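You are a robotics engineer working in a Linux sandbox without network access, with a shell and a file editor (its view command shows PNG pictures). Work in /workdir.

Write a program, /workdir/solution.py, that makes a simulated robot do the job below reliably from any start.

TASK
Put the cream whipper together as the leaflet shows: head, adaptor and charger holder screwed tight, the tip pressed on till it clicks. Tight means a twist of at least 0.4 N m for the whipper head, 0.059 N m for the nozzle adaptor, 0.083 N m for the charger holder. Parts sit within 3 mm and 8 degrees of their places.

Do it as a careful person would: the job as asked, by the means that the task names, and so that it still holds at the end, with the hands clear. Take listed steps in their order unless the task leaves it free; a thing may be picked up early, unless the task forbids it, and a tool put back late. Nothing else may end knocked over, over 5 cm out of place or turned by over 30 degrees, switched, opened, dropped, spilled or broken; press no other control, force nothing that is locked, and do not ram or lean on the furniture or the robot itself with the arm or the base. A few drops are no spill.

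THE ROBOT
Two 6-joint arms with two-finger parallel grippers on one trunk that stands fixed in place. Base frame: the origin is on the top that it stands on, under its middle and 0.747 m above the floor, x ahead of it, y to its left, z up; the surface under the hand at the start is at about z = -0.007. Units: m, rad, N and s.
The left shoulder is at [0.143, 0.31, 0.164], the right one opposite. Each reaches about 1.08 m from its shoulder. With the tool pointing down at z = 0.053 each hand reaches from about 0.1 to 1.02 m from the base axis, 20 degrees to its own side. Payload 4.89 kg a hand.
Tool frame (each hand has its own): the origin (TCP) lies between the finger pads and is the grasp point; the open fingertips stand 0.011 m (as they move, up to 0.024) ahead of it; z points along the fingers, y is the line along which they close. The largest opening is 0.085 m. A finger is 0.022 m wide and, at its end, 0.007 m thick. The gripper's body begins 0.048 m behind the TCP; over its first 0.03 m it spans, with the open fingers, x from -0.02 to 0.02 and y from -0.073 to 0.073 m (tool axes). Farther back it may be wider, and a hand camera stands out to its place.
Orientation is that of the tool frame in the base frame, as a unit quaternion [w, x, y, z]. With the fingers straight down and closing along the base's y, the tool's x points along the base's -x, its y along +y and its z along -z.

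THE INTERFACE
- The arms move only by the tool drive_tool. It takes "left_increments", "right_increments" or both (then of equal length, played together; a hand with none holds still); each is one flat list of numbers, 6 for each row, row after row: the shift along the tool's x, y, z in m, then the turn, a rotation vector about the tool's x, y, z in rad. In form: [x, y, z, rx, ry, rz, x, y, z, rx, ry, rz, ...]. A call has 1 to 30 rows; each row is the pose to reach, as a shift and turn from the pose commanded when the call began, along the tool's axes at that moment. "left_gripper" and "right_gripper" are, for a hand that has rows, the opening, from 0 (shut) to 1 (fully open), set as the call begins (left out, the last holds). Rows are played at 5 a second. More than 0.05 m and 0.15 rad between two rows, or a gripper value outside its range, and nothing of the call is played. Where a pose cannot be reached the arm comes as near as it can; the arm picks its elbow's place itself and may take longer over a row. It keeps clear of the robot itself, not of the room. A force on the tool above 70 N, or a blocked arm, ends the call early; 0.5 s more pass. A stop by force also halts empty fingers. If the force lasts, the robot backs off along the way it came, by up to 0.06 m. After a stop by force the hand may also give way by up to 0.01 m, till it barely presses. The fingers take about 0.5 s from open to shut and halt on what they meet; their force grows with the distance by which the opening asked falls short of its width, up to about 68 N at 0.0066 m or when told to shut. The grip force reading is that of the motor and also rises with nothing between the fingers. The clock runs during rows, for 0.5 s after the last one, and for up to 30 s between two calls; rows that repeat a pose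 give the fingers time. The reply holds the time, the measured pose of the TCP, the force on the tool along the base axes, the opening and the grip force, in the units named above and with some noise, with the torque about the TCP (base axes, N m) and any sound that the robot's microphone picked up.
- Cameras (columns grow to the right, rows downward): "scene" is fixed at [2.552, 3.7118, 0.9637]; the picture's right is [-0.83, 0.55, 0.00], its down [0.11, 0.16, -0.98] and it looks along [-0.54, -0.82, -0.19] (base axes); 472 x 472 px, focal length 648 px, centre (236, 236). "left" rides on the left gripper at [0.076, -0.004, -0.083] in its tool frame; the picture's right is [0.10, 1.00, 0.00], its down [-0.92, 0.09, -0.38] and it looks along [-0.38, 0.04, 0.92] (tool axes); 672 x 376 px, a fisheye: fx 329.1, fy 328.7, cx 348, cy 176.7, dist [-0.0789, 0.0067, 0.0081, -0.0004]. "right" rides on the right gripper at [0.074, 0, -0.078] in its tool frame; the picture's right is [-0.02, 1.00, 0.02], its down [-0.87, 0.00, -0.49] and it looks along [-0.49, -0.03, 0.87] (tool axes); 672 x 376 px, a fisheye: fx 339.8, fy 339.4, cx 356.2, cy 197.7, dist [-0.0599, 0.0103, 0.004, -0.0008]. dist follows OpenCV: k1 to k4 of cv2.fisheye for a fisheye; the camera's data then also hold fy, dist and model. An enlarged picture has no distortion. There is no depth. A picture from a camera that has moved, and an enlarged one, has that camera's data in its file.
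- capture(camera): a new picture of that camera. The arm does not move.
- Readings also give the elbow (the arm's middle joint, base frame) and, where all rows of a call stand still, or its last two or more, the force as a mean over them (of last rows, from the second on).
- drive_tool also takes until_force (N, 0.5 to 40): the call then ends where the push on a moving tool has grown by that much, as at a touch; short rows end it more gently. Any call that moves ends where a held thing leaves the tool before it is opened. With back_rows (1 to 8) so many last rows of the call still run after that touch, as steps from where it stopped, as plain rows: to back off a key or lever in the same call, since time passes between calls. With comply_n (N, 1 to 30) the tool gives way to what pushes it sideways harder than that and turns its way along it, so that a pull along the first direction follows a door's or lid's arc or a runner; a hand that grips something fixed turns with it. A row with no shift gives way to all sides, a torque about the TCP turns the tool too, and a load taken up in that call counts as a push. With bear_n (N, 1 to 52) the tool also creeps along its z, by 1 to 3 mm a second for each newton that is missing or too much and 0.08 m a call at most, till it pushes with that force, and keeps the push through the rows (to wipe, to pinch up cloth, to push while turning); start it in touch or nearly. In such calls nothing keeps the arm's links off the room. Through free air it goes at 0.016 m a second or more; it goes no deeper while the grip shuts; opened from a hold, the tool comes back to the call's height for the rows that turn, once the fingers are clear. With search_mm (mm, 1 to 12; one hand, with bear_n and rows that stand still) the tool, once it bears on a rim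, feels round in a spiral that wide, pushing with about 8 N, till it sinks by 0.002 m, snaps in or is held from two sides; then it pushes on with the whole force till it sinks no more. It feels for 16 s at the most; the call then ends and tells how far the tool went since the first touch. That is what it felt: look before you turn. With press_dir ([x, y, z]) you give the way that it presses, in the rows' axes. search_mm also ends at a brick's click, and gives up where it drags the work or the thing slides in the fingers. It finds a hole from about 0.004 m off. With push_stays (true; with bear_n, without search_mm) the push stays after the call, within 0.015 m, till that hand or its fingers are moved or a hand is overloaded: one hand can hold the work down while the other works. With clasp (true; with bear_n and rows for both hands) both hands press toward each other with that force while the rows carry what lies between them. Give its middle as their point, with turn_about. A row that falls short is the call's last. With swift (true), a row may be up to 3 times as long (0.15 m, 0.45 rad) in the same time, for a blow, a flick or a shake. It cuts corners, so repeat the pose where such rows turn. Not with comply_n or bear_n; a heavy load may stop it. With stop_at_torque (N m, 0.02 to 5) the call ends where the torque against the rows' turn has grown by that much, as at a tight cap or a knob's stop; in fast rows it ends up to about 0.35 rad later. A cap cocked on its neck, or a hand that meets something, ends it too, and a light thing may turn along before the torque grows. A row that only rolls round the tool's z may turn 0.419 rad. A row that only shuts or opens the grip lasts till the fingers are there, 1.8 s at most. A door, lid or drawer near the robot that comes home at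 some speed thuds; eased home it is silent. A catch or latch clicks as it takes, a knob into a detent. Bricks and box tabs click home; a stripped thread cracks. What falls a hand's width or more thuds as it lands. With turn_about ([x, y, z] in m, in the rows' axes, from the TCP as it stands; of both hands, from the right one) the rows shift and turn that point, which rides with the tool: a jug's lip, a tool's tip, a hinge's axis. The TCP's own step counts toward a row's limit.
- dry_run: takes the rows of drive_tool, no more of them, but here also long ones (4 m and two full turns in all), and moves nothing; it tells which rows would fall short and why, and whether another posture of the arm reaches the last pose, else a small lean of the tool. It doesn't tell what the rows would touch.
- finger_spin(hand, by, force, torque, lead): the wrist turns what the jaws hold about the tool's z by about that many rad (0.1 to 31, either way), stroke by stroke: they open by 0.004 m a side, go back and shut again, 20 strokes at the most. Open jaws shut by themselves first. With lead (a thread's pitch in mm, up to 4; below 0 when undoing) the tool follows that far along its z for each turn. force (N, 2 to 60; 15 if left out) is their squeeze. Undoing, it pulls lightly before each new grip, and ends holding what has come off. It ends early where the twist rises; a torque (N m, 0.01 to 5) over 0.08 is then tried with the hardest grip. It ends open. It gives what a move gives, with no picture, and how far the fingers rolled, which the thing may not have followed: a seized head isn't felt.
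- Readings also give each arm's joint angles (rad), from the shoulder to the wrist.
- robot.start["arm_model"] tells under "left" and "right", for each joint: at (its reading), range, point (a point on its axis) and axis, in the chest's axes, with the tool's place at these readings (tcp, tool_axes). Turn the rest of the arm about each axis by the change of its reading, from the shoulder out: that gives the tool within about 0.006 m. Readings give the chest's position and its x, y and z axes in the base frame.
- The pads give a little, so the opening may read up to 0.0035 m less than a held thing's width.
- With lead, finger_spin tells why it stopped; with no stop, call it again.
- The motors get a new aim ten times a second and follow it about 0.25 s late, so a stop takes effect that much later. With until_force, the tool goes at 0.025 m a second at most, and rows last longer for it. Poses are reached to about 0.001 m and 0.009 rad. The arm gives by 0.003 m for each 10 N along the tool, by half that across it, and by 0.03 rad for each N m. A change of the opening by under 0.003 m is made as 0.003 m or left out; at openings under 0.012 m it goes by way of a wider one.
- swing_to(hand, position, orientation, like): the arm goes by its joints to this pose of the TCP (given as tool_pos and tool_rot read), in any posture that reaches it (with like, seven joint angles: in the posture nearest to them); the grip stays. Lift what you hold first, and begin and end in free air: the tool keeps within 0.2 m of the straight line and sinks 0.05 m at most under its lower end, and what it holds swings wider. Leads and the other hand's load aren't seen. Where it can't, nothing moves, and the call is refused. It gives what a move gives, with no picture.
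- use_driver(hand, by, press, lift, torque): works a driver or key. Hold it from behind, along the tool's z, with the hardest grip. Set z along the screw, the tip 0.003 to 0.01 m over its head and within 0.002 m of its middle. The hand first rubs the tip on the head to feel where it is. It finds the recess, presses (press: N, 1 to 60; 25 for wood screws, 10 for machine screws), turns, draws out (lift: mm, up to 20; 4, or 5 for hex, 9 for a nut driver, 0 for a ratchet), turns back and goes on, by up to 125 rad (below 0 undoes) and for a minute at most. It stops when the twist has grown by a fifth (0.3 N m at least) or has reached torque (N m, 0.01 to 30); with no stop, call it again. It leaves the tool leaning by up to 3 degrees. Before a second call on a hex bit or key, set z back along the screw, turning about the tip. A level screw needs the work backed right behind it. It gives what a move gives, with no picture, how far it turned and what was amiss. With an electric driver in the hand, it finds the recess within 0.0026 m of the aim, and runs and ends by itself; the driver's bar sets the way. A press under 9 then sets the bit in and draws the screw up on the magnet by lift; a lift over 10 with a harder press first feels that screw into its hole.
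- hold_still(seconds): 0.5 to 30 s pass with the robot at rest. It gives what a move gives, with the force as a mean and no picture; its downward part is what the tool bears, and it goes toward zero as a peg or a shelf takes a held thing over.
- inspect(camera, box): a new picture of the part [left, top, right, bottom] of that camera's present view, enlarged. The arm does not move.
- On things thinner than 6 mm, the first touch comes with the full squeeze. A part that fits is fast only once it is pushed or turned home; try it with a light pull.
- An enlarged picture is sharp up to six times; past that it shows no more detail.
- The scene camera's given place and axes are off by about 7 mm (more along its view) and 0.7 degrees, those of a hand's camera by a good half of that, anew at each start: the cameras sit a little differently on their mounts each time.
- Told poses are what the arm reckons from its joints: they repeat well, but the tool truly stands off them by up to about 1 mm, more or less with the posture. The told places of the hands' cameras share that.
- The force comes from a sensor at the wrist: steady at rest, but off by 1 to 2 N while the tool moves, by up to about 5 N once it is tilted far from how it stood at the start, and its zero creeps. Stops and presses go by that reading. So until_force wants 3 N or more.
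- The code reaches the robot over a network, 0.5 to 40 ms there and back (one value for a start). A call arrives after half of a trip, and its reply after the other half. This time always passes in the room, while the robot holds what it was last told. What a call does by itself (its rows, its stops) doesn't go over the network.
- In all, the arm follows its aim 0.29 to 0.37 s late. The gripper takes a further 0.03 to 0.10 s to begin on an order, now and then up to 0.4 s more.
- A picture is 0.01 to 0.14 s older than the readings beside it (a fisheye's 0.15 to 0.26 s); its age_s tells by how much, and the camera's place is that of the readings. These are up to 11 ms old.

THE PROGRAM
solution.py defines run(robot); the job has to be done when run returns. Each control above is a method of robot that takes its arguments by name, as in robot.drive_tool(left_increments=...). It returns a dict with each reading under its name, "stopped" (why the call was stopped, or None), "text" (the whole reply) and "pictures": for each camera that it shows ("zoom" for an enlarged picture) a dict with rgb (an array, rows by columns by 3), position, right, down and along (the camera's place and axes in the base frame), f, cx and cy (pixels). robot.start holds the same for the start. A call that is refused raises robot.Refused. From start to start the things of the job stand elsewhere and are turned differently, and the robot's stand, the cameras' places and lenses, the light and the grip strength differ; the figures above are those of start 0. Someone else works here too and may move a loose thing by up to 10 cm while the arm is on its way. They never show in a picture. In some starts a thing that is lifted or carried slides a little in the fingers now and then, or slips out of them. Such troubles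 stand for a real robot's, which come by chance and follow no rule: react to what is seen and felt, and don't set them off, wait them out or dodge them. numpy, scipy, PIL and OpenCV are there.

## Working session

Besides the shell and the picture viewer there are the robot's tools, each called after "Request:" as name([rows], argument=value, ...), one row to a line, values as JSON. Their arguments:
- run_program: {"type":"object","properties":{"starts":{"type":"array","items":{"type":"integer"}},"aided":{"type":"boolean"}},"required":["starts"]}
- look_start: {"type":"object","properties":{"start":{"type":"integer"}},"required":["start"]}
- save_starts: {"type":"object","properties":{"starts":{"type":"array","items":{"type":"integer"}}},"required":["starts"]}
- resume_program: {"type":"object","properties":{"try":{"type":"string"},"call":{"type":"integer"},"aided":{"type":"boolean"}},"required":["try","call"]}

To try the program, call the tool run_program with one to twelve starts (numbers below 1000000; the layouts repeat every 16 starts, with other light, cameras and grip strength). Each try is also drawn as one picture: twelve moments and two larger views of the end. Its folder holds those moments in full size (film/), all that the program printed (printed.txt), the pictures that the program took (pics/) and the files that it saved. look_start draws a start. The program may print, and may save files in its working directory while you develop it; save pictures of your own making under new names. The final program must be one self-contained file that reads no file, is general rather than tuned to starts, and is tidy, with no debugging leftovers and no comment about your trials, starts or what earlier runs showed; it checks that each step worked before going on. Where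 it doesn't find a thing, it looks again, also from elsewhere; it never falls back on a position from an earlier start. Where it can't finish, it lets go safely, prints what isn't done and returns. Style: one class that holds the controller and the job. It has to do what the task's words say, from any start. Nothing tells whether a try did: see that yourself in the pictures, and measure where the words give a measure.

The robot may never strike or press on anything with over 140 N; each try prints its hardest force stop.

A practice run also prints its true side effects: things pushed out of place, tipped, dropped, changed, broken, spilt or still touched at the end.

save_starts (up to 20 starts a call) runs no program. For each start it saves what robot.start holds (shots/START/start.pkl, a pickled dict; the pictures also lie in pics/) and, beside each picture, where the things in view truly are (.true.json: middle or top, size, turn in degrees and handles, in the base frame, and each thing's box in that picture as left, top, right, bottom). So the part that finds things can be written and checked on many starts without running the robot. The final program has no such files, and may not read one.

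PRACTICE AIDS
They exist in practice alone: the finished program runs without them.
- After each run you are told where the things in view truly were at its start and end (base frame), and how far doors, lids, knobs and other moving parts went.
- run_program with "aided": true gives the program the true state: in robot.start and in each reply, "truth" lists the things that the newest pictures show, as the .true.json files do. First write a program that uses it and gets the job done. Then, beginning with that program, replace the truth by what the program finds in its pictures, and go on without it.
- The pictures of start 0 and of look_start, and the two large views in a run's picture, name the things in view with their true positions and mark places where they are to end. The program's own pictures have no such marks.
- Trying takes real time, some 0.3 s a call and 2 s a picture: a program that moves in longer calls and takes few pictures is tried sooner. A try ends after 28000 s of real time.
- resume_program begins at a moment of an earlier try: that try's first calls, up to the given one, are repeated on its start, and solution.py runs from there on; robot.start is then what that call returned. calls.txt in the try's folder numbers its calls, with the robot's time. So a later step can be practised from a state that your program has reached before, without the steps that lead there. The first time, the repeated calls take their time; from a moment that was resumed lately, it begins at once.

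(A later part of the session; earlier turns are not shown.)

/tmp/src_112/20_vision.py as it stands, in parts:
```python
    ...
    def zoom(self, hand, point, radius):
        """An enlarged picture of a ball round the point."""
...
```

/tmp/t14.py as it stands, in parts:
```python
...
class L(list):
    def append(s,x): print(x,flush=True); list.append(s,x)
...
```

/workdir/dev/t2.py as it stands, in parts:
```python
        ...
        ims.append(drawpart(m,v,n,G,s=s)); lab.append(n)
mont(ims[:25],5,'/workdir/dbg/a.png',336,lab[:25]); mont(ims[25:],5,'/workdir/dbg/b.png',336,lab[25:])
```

```bash
cd /workdir/runs; ls 112_start260; head -c 1500 112_start260/calls.txt; echo; grep -n -i "stop" 112_start260/calls.txt | grep -v -i "until_force\|stop_at" | head; grep -c . 112_start260/calls.txt; grep -n "bear_n" 112_start260/calls.txt | cut -c1-260
```

```text
calls.txt
film
film.png
pics
printed.txt
solution.py
1 1.4 s drive_tool
2 2.7 s drive_tool
3 5.2 s drive_tool
4 8.0 s drive_tool
5 8.9 s drive_tool
6 8.9 s inspect
7 9.0 s inspect
8 14.2 s drive_tool
9 15.2 s hold_still
10 15.2 s capture
11 18.3 s drive_tool
12 19.4 s hold_still
13 19.4 s capture
14 22.5 s drive_tool
15 23.5 s hold_still
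16 23.6 s capture
17 26.7 s drive_tool
18 27.7 s hold_still
19 27.8 s capture
20 30.9 s drive_tool
21 31.9 s hold_still
22 31.9 s capture
23 32.0 s inspect
24 32.9 s drive_tool
25 32.9 s inspect
26 33.0 s inspect
27 38.1 s drive_tool
28 39.1 s hold_still
29 39.2 s capture
30 42.3 s drive_tool
31 43.3 s hold_still
32 43.4 s capture
33 46.5 s drive_tool
34 47.5 s hold_still
35 47.5 s capture
36 50.6 s drive_tool
37 51.6 s hold_still
38 51.7 s capture
39 54.8 s drive_tool
40 55.8 s hold_still
41 55.8 s capture
42 55.9 s inspect
43 62.0 s drive_tool
44 65.3 s drive_tool
45 66.7 s drive_tool
46 69.6 s drive_tool
47 72.1 s drive_tool
48 73.3 s drive_tool
49 76.7 s drive_tool
50 78.8 s drive_tool
51 80.2 s drive_tool
52 80.3 s inspect
53 84.6 s drive_tool
54 87.5 s drive_tool
55 88.3 s drive_tool
56 88.3 s inspect
57 92.4 s drive_tool
58 93.6 s drive_tool
59 94.5 s drive_tool
60 94.5 s inspect
61 98.8 s drive_tool
62 101.7 s drive_tool
63 102.5 s drive_tool
64 102.5 s inspect
65 106.2 s drive_tool
66 109.8 s drive_tool
67 110.7 s drive_tool
68 110.7 s inspect
69 115.0 s drive_tool
70 118.3 s drive_tool
71 119.1 s drive_tool
72 119.1 s inspect
73 125.0 s drive_tool
74 126.9 s drive_tool
75 130.4 s driv
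743
```

```bash
cd /workdir; sed -n 66,92p src/10_robot.py; ls runs/111*; cat runs/111*/printed.txt | head -30
```

```text
    def set_jaws(self, hand, opening):
        self.drive(hand, np.zeros((1, 6)), opening)

    def rest(self):
        self.call("hold_still", seconds=0.5)

    def slide(self, hand, goal, speed=0.1, **options):
        """Moves the tool along a straight line."""
        step = step_between(self.tool(hand), goal)
        count = max(np.linalg.norm(step[:3]) * 5 / speed, np.linalg.norm(step[3:]) / 0.13)
        count = int(np.clip(np.ceil(count), 1, 30))
        return self.drive(hand, np.outer(np.arange(1, count + 1) / count, step), **options)

    def lower(self, hand, distance, speed=0.1, **options):
        return self.slide(hand, shifted(self.tool(hand), -UP * distance), speed, **options)

    def withdraw(self, hand, shift):
        """Moves an empty hand away and tells whether it got there; a call ends where the fingers part from a thing."""
        goal = shifted(self.tool(hand), shift)
        if self.slide(hand, goal)["stopped"]:
            self.slide(hand, goal)
        return np.linalg.norm((goal - self.tool(hand))[:3, 3]) < 5 * MM

    def touch(self, hand, distance, speed=0.012):
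        """Lowers the tool until it meets something; tells whether it did."""
        return bool(self.lower(hand, distance, speed, until_force=4)["stopped"])
calls.txt
film
film.png
printed.txt
solution.py
time_s: 354.0
left_tool_pos: [0.3461, -0.1767, 0.1525]
left_tool_rot: [0.007, 1.0, -0.003, 0.001]
left_force: [0.8, -0.1, 2.9]
left_mean force: [-3.63, 4.58, 43.96]
left_ft_torque: [0.01, -0.03, 0.0]
left_grip_width: 0.0313
left_finger_force: 0.1
left_joint angles: [0.916, 0.447, 0.0, 1.527, 1.986, 1.562, -2.231]
left_elbow: [0.1662, 0.2697, 0.5469]
right_tool_pos: [0.3443, -0.1882, 0.0678]
right_tool_rot: [-0.473, 0.522, 0.469, 0.532]
right_force: [3.6, 0.3, 4.6]
right_mean force: [6.86, -4.05, 6.33]
right_ft_torque: [-0.72, -0.06, 0.52]
right_grip_width: 0.0598
right_finger_force: 91.3
right_joint angles: [-0.579, 0.415, 0.0, 2.594, 1.407, 0.469, -0.033]
right_elbow: [0.2071, -0.5079, 0.553]
left joints allow a turn about the tool's z of: [0.698, -5.236]
chest position: [-0.0001, -0.0001, 0.1641]
chest axes: [[1.0, -0.0001, 0.0001], [0.0001, 1.0, -0.0001], [-0.0001, 0.0001, 1.0]]
head pan, tilt: [0.201, 1.15]
stops so far: 1, the hardest at 222 N
stopped in row 5 (left hand): the force on the tool passed its limit at 222 N (the readings are from after the stop); the commanded pose is now the measured one
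```

View /workdir/runs/112_start262/film.png

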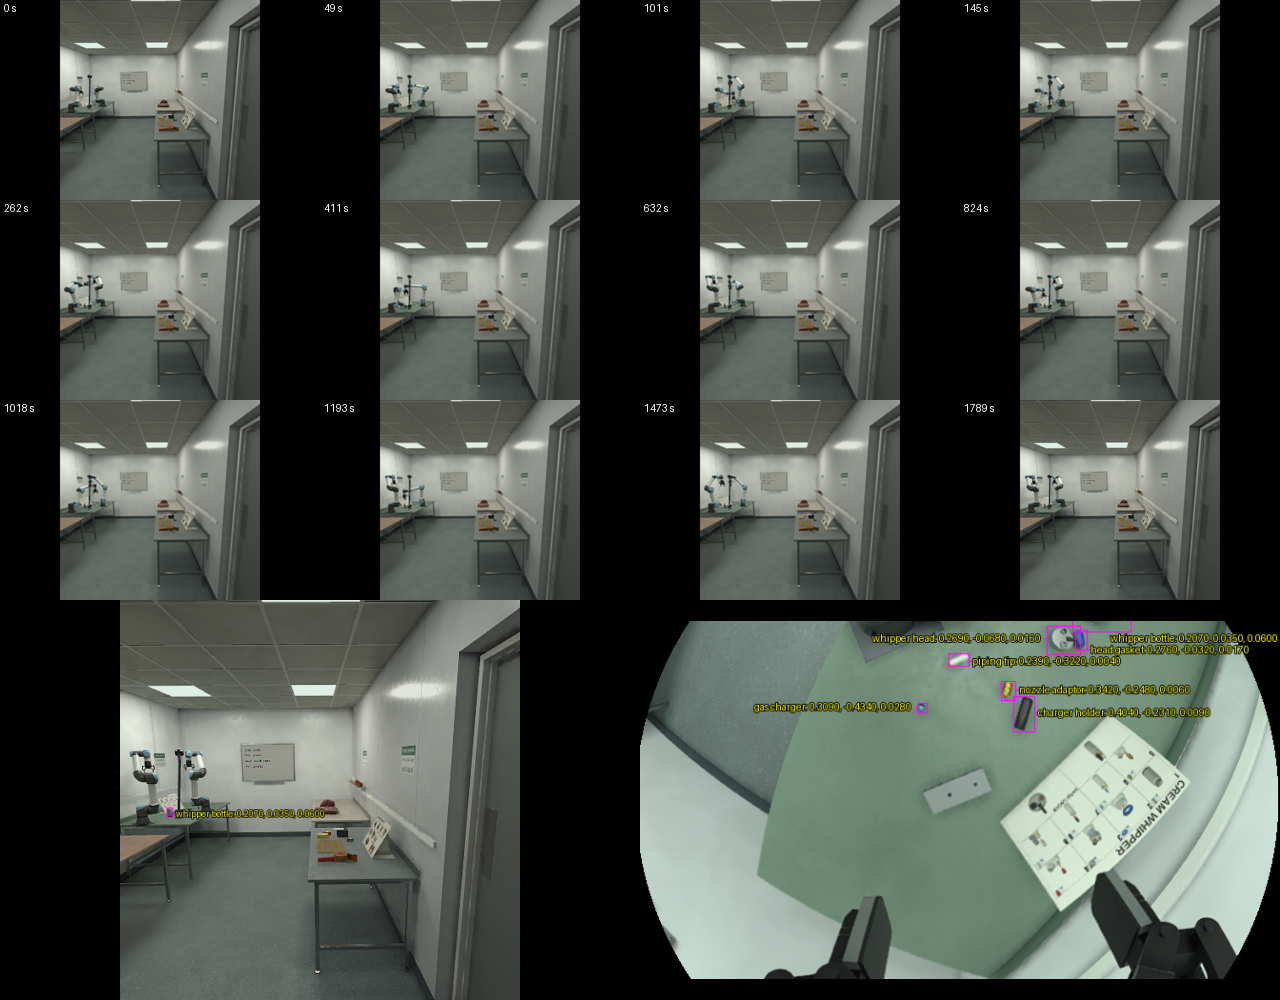

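```bash
cd /workdir/runs; cat > /tmp/dur.py <<'EOF'
import sys
run, lo, hi = sys.argv[1], int(sys.argv[2]), int(sys.argv[3])
L=[l.split() for l in open(f'/workdir/runs/{run}/calls.txt')]
t=0; out=[]
for l in L:
    n,tt,k=int(l[0]),float(l[1]),l[3]
    if lo<=n<=hi: out.append((f'[{n}]' if n%10==0 else '')+({'drive_tool':'','inspect':'I','capture':'C','hold_still':'h','finger_spin':'SPIN'}[k])+('' if k in('inspect','capture','hold_still') else '%.1f'%(tt-t))+(' '+' '.join(l[4:]) if l[4:] else ''))
    t=tt
print(run,' '.join(out))
EOF
python /tmp/dur.py 109_start248 150 215; echo; python /tmp/dur.py 112_start260 130 743; echo;  python /tmp/dur.py 112_start262 120 230; cat 111*/solution.py
```

```text
109_start248 [150]I 1.2 4.3 3.5 h I 1.1 0.9 2.3 2.1 [160]1.3 h I 3.3 h I 1.0 1.6 1.0 1.3 [170]1.1 0.9 0.9 1.7 0.9 2.3 1.0 1.1 1.5 0.8 [180]1.0 0.8 1.9 2.3 2.3 1.6 1.0 1.0 1.3 I [190]4.3 2.9 0.8 I h 1.7 0.9 0.9 1.9 2.9 [200]1.4 1.3 1.5 0.8 1.0 0.8 1.9 2.2 2.3 1.3 [210]0.9 1.3 I 4.5 3.3 0.9

112_start260 [130]h C 3.1 h C 3.1 h C 2.1 2.1 [140]0.9 I 4.3 2.8 0.9 I 3.5 2.2 0.8 I [150]4.3 2.8 0.9 I 3.0 4.5 3.9 0.8 I 14.5 [160]4.2 3.9 4.3 2.0 0.9 I 4.3 2.9 0.8 I [170]6.0 2.4 5.1 5.1 1.5 0.8 I 4.5 3.5 0.8 [180]I 6.0 2.8 0.9 3.6 0.8 4.1 h C 3.1 [190]h C 3.1 h C 3.1 h C 3.0 h [200]C 3.4 0.8 I 4.4 2.8 0.9 I 4.1 0.8 [210]I 4.4 2.8 0.9 I 3.3 0.9 I 4.3 2.9 [220]0.8 I 3.7 1.3 0.8 I 4.4 2.8 0.8 I [230]34.2 1.3 1.4 3.5 h I 1.1 0.8 3.1 1.6 [240]1.5 h I 2.8 h I 1.1 2.2 1.5 1.6 [250]1.1 1.0 I 4.3 2.9 0.8 I 2.8 4.7 4.4 [260]4.4 1.3 h I 1.0 1.2 1.9 4.3 0.8 I [270]4.3 2.8 0.9 I 1.1 4.3 2.7 h I 1.2 [280]0.8 2.3 1.2 0.7 h I h 1.2 3.3 1.5 [290]I 4.3 2.9 0.8 I 3.5 0.9 I 4.3 3.1 [300]0.8 I 1.1 3.9 h I 1.1 0.8 2.3 2.0 [310]1.3 h I 2.4 h I 0.9 1.1 1.0 1.1 [320]1.0 1.0 1.1 1.5 1.1 1.2 1.1 0.9 0.8 1.1 [330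]1.9 2.9 1.4 0.8 1.6 1.2 I 4.4 3.0 0.9 [340]I 1.2 0.9 I 4.4 2.8 0.9 I 1.2 1.9 [350]h I 1.2 0.9 1.0 3.0 2.1 1.5 h I [360]2.2 h I 1.1 1.9 6.7 2.2 1.5 1.5 0.8 [370]4.3 4.3 4.2 0.9 2.4 1.7 6.6 6.7 1.8 1.5 [380]0.8 4.4 4.2 4.3 0.8 1.0 1.1 2.4 1.7 6.6 [390]6.7 1.0 1.5 0.8 4.3 4.3 1.8 0.9 1.0 1.1 [400]1.0 1.1 2.4 1.7 6.6 3.8 1.1 1.4 0.9 4.3 [410]4.2 4.3 0.8 1.1 1.0 1.0 1.1 1.0 2.5 1.8 [420]3.9 1.0 1.4 0.9 1.3 0.8 2.5 h 1.7 1.2 [430]1.2 1.3 1.2 1.4 1.2 1.5 1.4 1.0 1.0 I [440]4.4 2.8 0.9 I 2.2 0.9 0.9 1.8 1.0 1.8 [450]1.5 I 4.4 2.8 0.9 I 1.9 3.9 h I [460]1.2 0.8 1.0 1.1 2.3 1.0 1.2 h I 1.9 [470]h I 1.0 1.0 1.1 2.4 1.0 1.3 1.0 1.3 [480]0.9 1.8 2.2 2.3 1.0 2.4 1.2 I 4.4 2.8 [490]0.9 I 2.0 4.3 4.3 4.0 h I 1.1 0.9 [500]2.2 1.1 1.2 h I 4.6 3.2 h I 1.0 [510]1.0 1.0 1.1 2.5 1.1 1.2 0.9 4.4 4.2 4.2 [520]3.7 0.8 2.1 1.0 SPIN60.6 h 1.1 1.2 1.3 1.0 [530]1.3 1.0 0.9 0.9 1.9 1.2 1.4 1.6 I 4.4 [540]2.8 0.9 I 2.4 4.3 1.9 h I 1.2 0.8 [550]2.3 1.0 1.2 h I 2.3 h I 1.0 1.0 [560]1.1 1.0 1.1 2.5 1.0 1.3 1.2 0.9 0.9 1.7 [570]2.2 1.3 1.3 1.5 I 4.3 2.9 0.8 I 2.4 [580]4.3 2.8 h I 1.1 0.9 2.2 1.1 1.2 h [590]I 4.5 h I 1.0 1.1 1.0 1.0 5.9 1.0 [600]1.3 0.8 4.4 3.8 0.8 1.1 2.2 1.1 SPIN40.3 h [610]1.2 1.3 1.2 1.3 1.2 1.3 1.2 1.0 1.3 1.3 [620]0.8 0.9 1.7 1.1 1.0 4.3 4.3 1.0 0.8 1.1 [630]2.2 0.9 1.0 0.9 1.0 1.5 0.8 0.9 0.8 0.8 [640]0.9 0.8 1.7 1.9 1.1 3.7 0.8 1.1 1.0 1.1 [650]1.0 1.1 2.2 1.0 SPIN62.2 h 1.0 1.3 1.2 1.1 [660]1.2 1.1 0.9 0.8 1.0 1.1 1.9 1.1 5.3 3.1 [670]h I 1.1 0.8 1.1 2.2 1.1 1.2 h I [680]3.2 h I 1.1 2.1 1.1 1.2 1.4 1.6 I [690]4.4 2.8 0.8 I 4.5 0.8 I 4.4 2.8 0.9 [700]I 2.3 2.9 h I 1.1 0.8 1.1 2.2 1.1 [710]1.2 h I 4.4 4.3 1.6 h I 0.9 1.1 [720]1.0 1.1 1.0 1.1 1.0 1.3 2.3 1.0 1.3 1.0 [730]4.2 0.8 1.8 2.3 1.0 h 4.3 4.3 1.2 1.1 [740]2.1 4.4 4.2 1.4

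112_start262 [120]3.0 1.6 1.5 h I 3.7 h I 1.1 2.1 [130]1.0 1.4 2.6 1.0 I 4.3 2.8 0.9 I 5.9 [140]4.3 0.8 4.3 4.2 2.3 h I 0.9 1.2 1.7 [150]4.3 0.8 I 4.3 2.9 0.8 I 1.1 4.3 4.2 [160]1.1 h I 1.1 0.8 1.1 2.2 1.2 1.2 h [170]I 3.4 h I 0.9 1.0 1.1 1.0 1.5 1.0 [180]1.2 1.0 0.9 0.8 1.7 2.2 2.2 1.2 0.9 1.1 [190]1.2 I 4.3 2.9 0.9 I h 1.3 0.8 I [200]4.3 2.8 0.8 I 2.2 4.2 0.9 h C 3.1 [210]h C 3.0 h C 3.1 h C 3.1 h [220]C 1.9 0.9 I 4.3 4.0 0.9 I 2.3 3.4 [230]h
def run(robot):
    print(robot.start["text"])
```

```bash
cd /workdir; cp runs/111*/solution.py solution.py; python /tmp/dur.py 112_start259 120 330; echo; python /tmp/dur.py 112_start258 120 330
```

```text
112_start259 [120]h I 1.1 2.0 1.0 1.4 3.6 1.0 1.0 I [130]4.3 2.9 0.8 I 2.8 4.3 4.2 3.1 h I [140]0.8 1.6 1.8 4.3 1.1 0.8 I 4.3 2.8 0.8 [150]I 1.1 4.3 1.2 h I 1.1 0.8 2.2 1.9 [160]1.2 h I 3.2 h I 0.9 1.5 1.0 1.1 [170]1.1 0.8 0.8 1.0 1.8 2.2 1.0 0.8 1.1 1.2 [180]I 4.3 2.8 0.7 I 2.7 3.0 h I 1.1 [190]1.0 2.9 1.6 1.4 h I 3.2 h I 1.2 [200]1.9 1.0 1.4 1.8 1.0 I 4.3 2.8 0.8 I [210]15.3 0.8 I 4.3 2.8 0.8 I 1.1 2.7 h [220]I 1.2 0.8 2.9 1.6 1.4 h I 4.5 h [230]I 0.9 1.0 1.0 1.0 1.0 2.0 6.6 4.0 1.0 [240]1.4 0.8 4.2 4.2 4.2 0.8 2.4 1.6 6.6 6.4 [250]1.0 1.3 0.8 4.3 4.2 1.2 0.8 1.0 1.0 1.0 [260]1.0 1.0 1.0 2.3 1.6 6.6 3.2 1.4 1.4 0.8 [270]4.3 4.2 4.2 0.8 2.4 1.5 6.6 6.4 1.9 1.4 [280]0.8 4.2 4.2 4.2 0.8 1.0 1.0 2.4 1.8 1.1 [290]1.8 1.6 0.8 1.0 0.8 1.0 1.0 1.0 1.0 1.0 [300]1.0 2.4 h 1.8 1.2 1.2 1.2 1.8 1.4 1.1 [310]1.0 I 4.3 2.8 0.8 I 2.4 0.8 0.9 1.8 [320]1.0 1.6 1.4 I 4.3 2.8 0.8 I 2.1 4.3 [330]4.3

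112_start258 [120]0.8 3.1 1.6 1.4 h I 2.5 h I 1.1 [130]2.2 1.0 1.4 1.9 1.1 1.0 I 4.3 2.8 0.8 [140]I 5.8 1.2 0.8 4.3 4.4 1.4 h I 0.9 [150]1.2 1.6 4.3 1.4 0.8 I 4.3 2.8 0.8 I [160]1.1 4.3 3.0 h I 1.1 0.8 2.2 2.3 1.2 [170]h I 2.8 h I 0.9 1.0 1.1 1.0 1.0 [180]1.0 1.6 1.0 1.2 1.0 0.9 0.8 1.7 2.2 1.1 [190]0.8 1.1 1.2 I 4.3 2.8 0.9 I 1.2 0.8 [200]I 4.3 2.8 0.8 I 1.0 2.9 h I 1.1 [210]0.9 3.0 1.6 1.4 h I 3.0 h I 1.1 [220]1.0 2.0 6.6 2.8 1.0 1.4 0.9 4.3 4.2 4.2 [230]0.8 1.0 1.0 1.1 1.0 2.4 1.6 6.6 6.6 1.9 [240]1.4 0.8 4.3 4.2 1.0 0.9 1.0 1.0 1.0 1.0 [250]1.0 2.4 1.7 6.6 3.0 1.0 1.4 0.9 4.2 4.2 [260]4.3 0.8 1.0 2.4 1.6 6.6 6.7 1.0 1.4 0.8 [270]4.3 4.2 4.2 0.8 2.4 1.7 2.4 1.0 1.5 0.8 [280]2.2 0.9 1.0 2.4 h 1.6 1.3 1.2 1.2 1.2 [290]1.2 1.2 1.2 1.3 1.2 1.2 1.2 1.2 1.2 1.3 [300]1.2 1.3 1.2 1.2 1.2 1.3 1.2 1.2 1.2 1.2 [310]1.2 1.0 1.5 0.9 1.0 I 4.3 2.9 0.8 I [320]2.3 0.8 0.9 1.7 1.3 1.6 1.4 I 4.4 2.8 [330]0.8
```

Request:
resume_program(try="112_start260", call=331)

```text
start 260: the program ran to its end; ended at 633 s after 0 calls; force stops 1, the hardest at 234 N; side effects: whipper bottle is still touched; whipper gasket is still touched; picture: runs/113_start260/film.png
truly, at the start (base frame, m): whipper bottle middle [0.486, 0.048, 0.059], turned -116.0 degrees; head gasket middle [0.139, -0.089, 0.003], turned 52.0 degrees; valve piston middle [0.223, -0.036, 0.009], turned -76.0 degrees; gas charger middle [0.336, 0.076, 0.029], turned 50.0 degrees; whipper head middle [0.286, 0.154, 0.018], turned -163.0 degrees; nozzle adaptor middle [0.14, -0.265, 0.008], turned -116.0 degrees; charger holder middle [0.429, 0.273, 0.01], turned 47.0 degrees; piping tip middle [0.364, 0.136, 0.006], turned 10.0 degrees; leaflet middle [0.668, 0.091, 0.128], turned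 -86.0 degrees; grey drying board middle [0.286, -0.143, 0.006], turned -37.0 degrees
truly, at the end (base frame, m): whipper bottle middle [0.207, 0.037, 0.059], turned -151.0 degrees; head gasket middle [0.207, 0.038, 0.119], turned 85.0 degrees; valve piston middle [0.223, -0.036, 0.009], turned -76.0 degrees; gas charger middle [0.336, 0.076, 0.029], turned 50.0 degrees; whipper head middle [0.286, 0.154, 0.018], turned -163.0 degrees; nozzle adaptor middle [0.14, -0.265, 0.008], turned -116.0 degrees; charger holder middle [0.429, 0.273, 0.01], turned 47.0 degrees; piping tip middle [0.364, 0.136, 0.006], turned 10.0 degrees; grey drying board middle [0.286, -0.143, 0.006], turned -37.0 degrees
time_s: 633.5
left_tool_pos: [0.196, 0.0437, 0.0701]
left_tool_rot: [0.218, 0.671, -0.218, 0.674]
left_force: [2.2, -3.1, -5.4]
left_mean force: [-2.87, 0.73, 3.21]
left_ft_torque: [-0.18, 0.18, 0.73]
left_grip_width: 0.0563
left_finger_force: 63.3
left_joint angles: [1.236, 0.379, 0.0, 2.651, 1.463, -2.182, -0.003]
left_elbow: [0.1052, 0.2691, 0.559]
right_tool_pos: [0.2073, 0.0374, 0.1458]
right_tool_rot: [-0.002, 0.768, -0.641, -0.002]
right_force: [-2.8, -1.8, 26.8]
right_mean force: [-2.97, -2.41, 24.89]
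right_ft_torque: [0.05, 0.23, -0.05]
right_grip_width: 0.032
right_finger_force: 5.1
right_joint angles: [0.976, 0.056, 0.0, 2.053, 2.112, 1.567, -0.775]
right_elbow: [0.0681, -0.3959, 0.588]
right joints allow a turn about the tool's z of: [3.84, -2.269]
chest position: [0.0, -0.0, 0.1641]
chest axes: [[1.0, 0.0, 0.0002], [0.0, 1.0, 0.0001], [-0.0002, -0.0001, 1.0]]
head pan, tilt: [-0.145, 1.108]
stops so far: 1, the hardest at 234 N
```

```bash
cd /workdir; cp /tmp/final_112.py solution.py; grep -n "def search" -A45 src/30_find.py; grep -n "def find(" -A40 src/30_find.py
```

```text
286:    def search(self, name):
287-        """Looks for a part where it was last, then from above that place, then from elsewhere."""
288-        lookouts = grid([0.15, 0.45], [-0.35, 0.0, 0.35], [0.38])
289-        lookouts[:, :2] += self.random.normal(size=(6, 2)) * 0.15 * self.variety
290-        seats, best = [self.seat(name, 2)] if self.hold is not None and name in SEATS else [], 0.0
291-        if name in self.last_seen:
292-            last = self.last_seen[name]
293-            near = [seat for seat in seats if np.hypot(*(last - seat)[:2]) < 0.02 and last[2] > seat[2] - 3 * MM]
294-            best = self.find(name, [np.r_[last[:2], self.table]] if last[2] < self.table + 0.09 else near)
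295-            lookouts = np.vstack([np.r_[last[:2], 0.32], lookouts[np.argsort(np.linalg.norm(lookouts - last, axis=1))]])
296-        for count, point in enumerate(lookouts):
297-            if best > SURE or (best and count > 12 * self.variety):
298-                break
299-            hand = min(self.free_hands(), key=lambda hand: abs(from_shoulder(hand, point) - 0.55))
300-            self.park(OTHER[hand], point)
301-            self.set_jaws(hand, OPEN)
302-            views = self.look_round(hand, point)
303-            self.rule_out(views, self.surroundings())
304-            if len(views) > 1:
305-                best = self.find(name, self.sightings(name, views), best)
306-        return best or self.find(name, seats)
307-
308-    def note(self, name, frame):
309-        """Notes where a part is; what is fitted together moves as one."""
310-        self.parts[name] = frame
311-        if name in self.fitted:
312-            bottle = frame @ np.linalg.inv(self.fitted[name])
313-            self.parts.update({part: bottle @ local for part, local in self.fitted.items()})
314-
315-    def forget(self, name):
316-        for part in self.fitted if name in self.fitted else [name]:
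317-            self.last_seen[part] = self.footprint(part, self.parts.pop(part))
318-
319-    def zoom_on(self, hand, name, frame):
320-        self.rest()
321-        return self.zoom(hand, self.middle(name, frame), max(0.6 * self.length(name), 1.5 * self.radius(name)) + 0.008)
322-
323-    def sight(self, hand, name):
324-        """Measures a part afresh from where the hand is, and makes sure that it has stayed in place."""
325-        before, from_side = self.parts[name], self.tool(hand)[2, 2] > -0.2
326-        fit = self.refine(name, [self.zoom_on(hand, name, before)], before, 2 * MM * from_side)
327-        fit.frame[2, 3] = before[2, 3]
328-        moved = np.linalg.norm(self.middle(name, fit.frame) - self.middle(name, before))
329-        if fit.quality < LEAST_FIT[name] * (1.35 - self.variety) or moved > (5 + 10 * self.variety) * MM:
330-            self.forget(name)
331-            raise RuntimeError(f"the {name} is no longer where it was")
279:    def find(self, name, points, best=0.0):
280-        """Examines places until a part is surely at one of them; gives how well it has shown, or 0."""
281-        for point in points:
282-            if best < SURE:
283-                best = self.examine(name, point, best)
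284-        return best
285-
286-    def search(self, name):
287-        """Looks for a part where it was last, then from above that place, then from elsewhere."""
288-        lookouts = grid([0.15, 0.45], [-0.35, 0.0, 0.35], [0.38])
289-        lookouts[:, :2] += self.random.normal(size=(6, 2)) * 0.15 * self.variety
290-        seats, best = [self.seat(name, 2)] if self.hold is not None and name in SEATS else [], 0.0
291-        if name in self.last_seen:
292-            last = self.last_seen[name]
293-            near = [seat for seat in seats if np.hypot(*(last - seat)[:2]) < 0.02 and last[2] > seat[2] - 3 * MM]
294-            best = self.find(name, [np.r_[last[:2], self.table]] if last[2] < self.table + 0.09 else near)
295-            lookouts = np.vstack([np.r_[last[:2], 0.32], lookouts[np.argsort(np.linalg.norm(lookouts - last, axis=1))]])
296-        for count, point in enumerate(lookouts):
297-            if best > SURE or (best and count > 12 * self.variety):
298-                break
299-            hand = min(self.free_hands(), key=lambda hand: abs(from_shoulder(hand, point) - 0.55))
300-            self.park(OTHER[hand], point)
301-            self.set_jaws(hand, OPEN)
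302-            views = self.look_round(hand, point)
303-            self.rule_out(views, self.surroundings())
304-            if len(views) > 1:
305-                best = self.find(name, self.sightings(name, views), best)
306-        return best or self.find(name, seats)
307-
308-    def note(self, name, frame):
309-        """Notes where a part is; what is fitted together moves as one."""
310-        self.parts[name] = frame
311-        if name in self.fitted:
312-            bottle = frame @ np.linalg.inv(self.fitted[name])
313-            self.parts.update({part: bottle @ local for part, local in self.fitted.items()})
314-
315-    def forget(self, name):
316-        for part in self.fitted if name in self.fitted else [name]:
317-            self.last_seen[part] = self.footprint(part, self.parts.pop(part))
318-
319-    def zoom_on(self, hand, name, frame):
```

```bash
cd /workdir/dev; cat pm.py; ls ../runs/112_start260/pics | head -5; python - <<'EOF'
for r,cs in (('112_start260',(273,345)),('112_start262',(156,230))):
    L=[l.split() for l in open(f'/workdir/runs/{r}/calls.txt')]
    z=[int(l[0]) for l in L if l[3]=='inspect']
    print(r,[(i,c) for i,c in enumerate(z) if cs[0]<=c<=cs[1]], len(z))
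EOF
ls ../runs/112_start260/pics | wc -l; ls ../runs/112_start262/pics | wc -l; grep -n "def examine" -A62 ../src/30_find.py; grep -n "def sightings" -A40 ../src/*.py | cut -d- -f3- ; grep -n "def rule_out" -A14 ../src/*.py | cut -d- -f3-
```

```text
import sys,glob,cv2,numpy as np
run,cols,w=sys.argv[1],int(sys.argv[2]),int(sys.argv[3]); lo,hi=int(sys.argv[4]),int(sys.argv[5]); ims=[]
for f in sorted(glob.glob(f'/workdir/runs/{run}/pics/*zoom.png')):
    n=int(f.split('/')[-1].split('_')[0])
    if lo<=n<=hi:
        im=cv2.imread(f); s=w/max(im.shape[:2]); im=cv2.resize(im,None,fx=s,fy=s); c=np.zeros((w,w,3),np.uint8); c[:im.shape[0],:im.shape[1]]=im[:w,:w]
        cv2.putText(c,str(n),(4,18),0,0.6,(0,255,255),2); ims.append(c)
while len(ims)%cols: ims.append(ims[0]*0)
cv2.imwrite('/workdir/dbg/a.png',np.vstack([np.hstack(ims[i:i+cols]) for i in range(0,len(ims),cols)]))
000_left.json
000_left.png
000_right.json
000_right.png
000_scene.json
112_start260 [(46, 273), (47, 278), (48, 285), (49, 290), (50, 294), (51, 297), (52, 301), (53, 305), (54, 312), (55, 315), (56, 336), (57, 340), (58, 343)] 95
112_start262 [(29, 156), (30, 162), (31, 170), (32, 173), (33, 191), (34, 195), (35, 199), (36, 203), (37, 223), (38, 227)] 111
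236
508
263:    def examine(self, name, point, best=0.0):
264-        """Looks closely at a place and notes the part if it shows better than so far; gives how well it has shown."""
265-        if name == "bottle" and "head" in self.fitted:
266-            name, point = "head", point + UP * self.fitted["head"][2, 3]
267-        middle = point + UP * (0.07 if name == "bottle" else 0.015)
268-        try:
269-            views = self.look_at(middle, max(self.length(name) / 2, 1.2 * self.radius(name)) + 0.022, 0.15)
270-        except RuntimeError:
271-            return best
272-        fit = self.recognise(name, views, point)
273-        if fit.all_round / LEAST_FIT[name] < max(best, 1):
274-            return best
275-        self.scale = fit.scale
276-        self.note(name, fit.frame)
277-        return fit.all_round / LEAST_FIT[name]
278-
279-    def find(self, name, points, best=0.0):
280-        """Examines places until a part is surely at one of them; gives how well it has shown, or 0."""
281-        for point in points:
282-            if best < SURE:
283-                best = self.examine(name, point, best)
284-        return best
285-
286-    def search(self, name):
287-        """Looks for a part where it was last, then from above that place, then from elsewhere."""
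288-        lookouts = grid([0.15, 0.45], [-0.35, 0.0, 0.35], [0.38])
289-        lookouts[:, :2] += self.random.normal(size=(6, 2)) * 0.15 * self.variety
290-        seats, best = [self.seat(name, 2)] if self.hold is not None and name in SEATS else [], 0.0
291-        if name in self.last_seen:
292-            last = self.last_seen[name]
293-            near = [seat for seat in seats if np.hypot(*(last - seat)[:2]) < 0.02 and last[2] > seat[2] - 3 * MM]
294-            best = self.find(name, [np.r_[last[:2], self.table]] if last[2] < self.table + 0.09 else near)
295-            lookouts = np.vstack([np.r_[last[:2], 0.32], lookouts[np.argsort(np.linalg.norm(lookouts - last, axis=1))]])
296-        for count, point in enumerate(lookouts):
297-            if best > SURE or (best and count > 12 * self.variety):
298-                break
299-            hand = min(self.free_hands(), key=lambda hand: abs(from_shoulder(hand, point) - 0.55))
300-            self.park(OTHER[hand], point)
301-            self.set_jaws(hand, OPEN)
302-            views = self.look_round(hand, point)
303-            self.rule_out(views, self.surroundings())
304-            if len(views) > 1:
305-                best = self.find(name, self.sightings(name, views), best)
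306-        return best or self.find(name, seats)
307-
308-    def note(self, name, frame):
309-        """Notes where a part is; what is fitted together moves as one."""
310-        self.parts[name] = frame
311-        if name in self.fitted:
312-            bottle = frame @ np.linalg.inv(self.fitted[name])
313-            self.parts.update({part: bottle @ local for part, local in self.fitted.items()})
314-
315-    def forget(self, name):
316-        for part in self.fitted if name in self.fitted else [name]:
317-            self.last_seen[part] = self.footprint(part, self.parts.pop(part))
318-
319-    def zoom_on(self, hand, name, frame):
320-        self.rest()
321-        return self.zoom(hand, self.middle(name, frame), max(0.6 * self.length(name), 1.5 * self.radius(name)) + 0.008)
322-
323-    def sight(self, hand, name):
324-        """Measures a part afresh from where the hand is, and makes sure that it has stayed in place."""
325-        before, from_side = self.parts[name], self.tool(hand)[2, 2] > -0.2
../src/30_find.py:124:    def sightings(self, name, views):
        """Points at which the views may show a part, the likeliest first."""
        radius, length = self.radius(name), self.length(name)
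        bare, count = self.gather(views, [self.bare(view) for view in views], MAP + UP * self.table)
        seen = (count > 0.5) & (self.floor(MAP) == self.table)
        apart = ndimage.uniform_filter(bare * seen, 30) / (ndimage.uniform_filter(1.0 * seen, 30) + 0.05)
        if name in ("bottle", "head"):
            images, heights = [~self.bare(view) for view in views], [length, 0.04]
        else:
            images = [ndimage.grey_closing(self.likeness(name, view.tone), 7) for view in views]
            heights = [min(radius, length), 0.7 * length]
        scores = []
        for height, weight in zip(heights, (1, 0.7)):
            share, count = self.gather(views, images, MAP + UP * (self.table + height))
            share = share * count / (count + 0.5)
            blur = min(radius, 0.02) * 0.55 / CELL
            spot, around = ndimage.gaussian_filter(share, blur), ndimage.gaussian_filter(share, 3 * blur + 4)
            scores.append(weight * (spot - around))
        score = np.max(scores, 0) * np.minimum(apart, 0.6) * (self.edge_distance > 0)
        score[self.floor(MAP) > self.table] *= 0.3
        peaks = (score == ndimage.maximum_filter(score, 15)) & (score > max(0.02, 0.3 * score.max()))
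        points = []
        for peak in np.argwhere(peaks)[np.argsort(-score[peaks])[:4]]:
            near = np.linalg.norm(MAP - MAP[tuple(peak)], axis=2) < max(length, 2 * radius) * 0.6
            weights = np.maximum(score[near] - 0.6 * score[tuple(peak)], 0)
            points.append(np.average(MAP[near], 0, weights) + UP * self.table)
        return points

    # ------------------------------------------------------------------ close looks

    def viewpoints(self, hand, point, height, without):
        """Two postures from which a camera sees a point from opposite sides, and how good they are."""
        lean, bearing, roll = grid([0, 0.35, 0.7], np.arange(8) * np.pi / 4, np.arange(12) * np.pi / 6)[84:].T
        along = heading(bearing) * np.tan(lean)[:, None] - UP
        frames = pose(point - along * height, along, heading(roll))
        q = self.solve(hand, frames)
        other_arm = self.standing_by(OTHER[hand], point)
        room = self.clearance(hand, q, np.vstack([self.surroundings(), other_arm]), OPEN)
        frames, q, lean, room = (values[room > 0.008] for values in (frames, q, lean, room))
        if len(q) < 2:
            return -np.inf, []
../src/30_find.py:56:    def rule_out(self, views, balls):
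        """Leaves out of the views what is already accounted for."""
        for view in views:
            view.clear &= ~self.cover(view, balls + [0, 0, 0, 0.004])

    def find_leaflet(self, views):
        """Finds the leaflet's stand by its straight foot, with bare table before it and at both ends."""
        bare = self.bare_map(views)
        cells = np.dstack(np.meshgrid(np.arange(0, 0.8, CELL), np.arange(-0.8, 0.8, CELL), [self.table], indexing="ij"))
        best = None
        for angle in np.radians(np.arange(-100, 100, 1.5)):
            frame = motion(turn=UP * angle)
            turned = self.on_map(bare, placed(frame, cells))
            strip, patch = ndimage.uniform_filter(turned, (5, 95)), ndimage.uniform_filter(turned, 5)
            ends = np.minimum(np.roll(patch, 62, 1), np.roll(patch, -62, 1))
```

```bash
cd /workdir/dev; python - <<'EOF'
import glob,cv2,numpy as np
ims=[];w=260
for r,idx in (('112_start260',[47,48,49,50,53,54,55,56,57]),('112_start262',[30,31,32,33,34,35,36,37,38])):
    fs=sorted(glob.glob(f'/workdir/runs/{r}/pics/*zoom.png'))
    for i in idx:
        im=cv2.imread(fs[i]); s=w/max(im.shape[:2]); im=cv2.resize(im,None,fx=s,fy=s); c=np.zeros((w,w,3),np.uint8); c[:im.shape[0],:im.shape[1]]=im[:w,:w]
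        cv2.putText(c,r[-3:]+' '+fs[i].split('/')[-1][:3],(4,18),0,0.6,(0,255,255),2); ims.append(c)
cv2.imwrite('/workdir/dbg/a.png',np.vstack([np.hstack(ims[i:i+6]) for i in range(0,18,6)]))
ims=[];w=130
fs=sorted(glob.glob(f'/workdir/runs/112_start262/pics/*zoom.png'))
for f in fs[39:111]:
    im=cv2.imread(f); s=w/max(im.shape[:2]); im=cv2.resize(im,None,fx=s,fy=s); c=np.zeros((w,w,3),np.uint8); c[:im.shape[0],:im.shape[1]]=im[:w,:w]
    cv2.putText(c,f.split('/')[-1][:3],(4,14),0,0.45,(0,255,255),1); ims.append(c)
cv2.imwrite('/workdir/dbg/b.png',np.vstack([np.hstack(ims[i:i+12]) for i in range(0,72,12)]))
EOF
grep -n "def recognise" -A50 ../src/30_find.py | cut -d- -f2-
```

```text
248:    def recognise(self, name, views, point):
        """The best fit of a part near a point, where it lies flat or leans on something."""
        def height(fit):
            return self.lowest_point(name, fit.frame) - self.table

        sizing = 0.03 if name == "gasket" and "bottle" not in self.parts else 0
        fits = [self.refine(name, views, frame, sizing=sizing) for frame in self.rough_matches(name, views, point)]
        flat = max(fits, key=lambda fit: fit.quality * (1 if height(fit) < 3 * MM else 0.85))
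        leaning = self.refine(name, views, flat.frame, 2 * MM, 0.1, sizing)
        if height(leaning) < -3 * MM or 0.8 * leaning.quality < flat.quality:
            return flat
        if height(leaning) < 3.5 * MM:
            leaning.frame = shifted(leaning.frame, -UP * height(leaning))
        return leaning

    def examine(self, name, point, best=0.0):
        """Looks closely at a place and notes the part if it shows better than so far; gives how well it has shown."""
        if name == "bottle" and "head" in self.fitted:
            name, point = "head", point + UP * self.fitted["head"][2, 3]
        middle = point + UP * (0.07 if name == "bottle" else 0.015)
        try:
            views = self.look_at(middle, max(self.length(name) / 2, 1.2 * self.radius(name)) + 0.022, 0.15)
        except RuntimeError:
            return best
        fit = self.recognise(name, views, point)
        if fit.all_round / LEAST_FIT[name] < max(best, 1):
            return best
        self.scale = fit.scale
        self.note(name, fit.frame)
        return fit.all_round / LEAST_FIT[name]

    def find(self, name, points, best=0.0):
        """Examines places until a part is surely at one of them; gives how well it has shown, or 0."""
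        for point in points:
            if best < SURE:
                best = self.examine(name, point, best)
        return best

    def search(self, name):
        """Looks for a part where it was last, then from above that place, then from elsewhere."""
        lookouts = grid([0.15, 0.45], [-0.35, 0.0, 0.35], [0.38])
        lookouts[:, :2] += self.random.normal(size=(6, 2)) * 0.15 * self.variety
        seats, best = [self.seat(name, 2)] if self.hold is not None and name in SEATS else [], 0.0
        if name in self.last_seen:
            last = self.last_seen[name]
            near = [seat for seat in seats if np.hypot(*(last - seat)[:2]) < 0.02 and last[2] > seat[2] - 3 * MM]
            best = self.find(name, [np.r_[last[:2], self.table]] if last[2] < self.table + 0.09 else near)
            lookouts = np.vstack([np.r_[last[:2], 0.32], lookouts[np.argsort(np.linalg.norm(lookouts - last, axis=1))]])
        for count, point in enumerate(lookouts):
            if best > SURE or (best and count > 12 * self.variety):
                break
```

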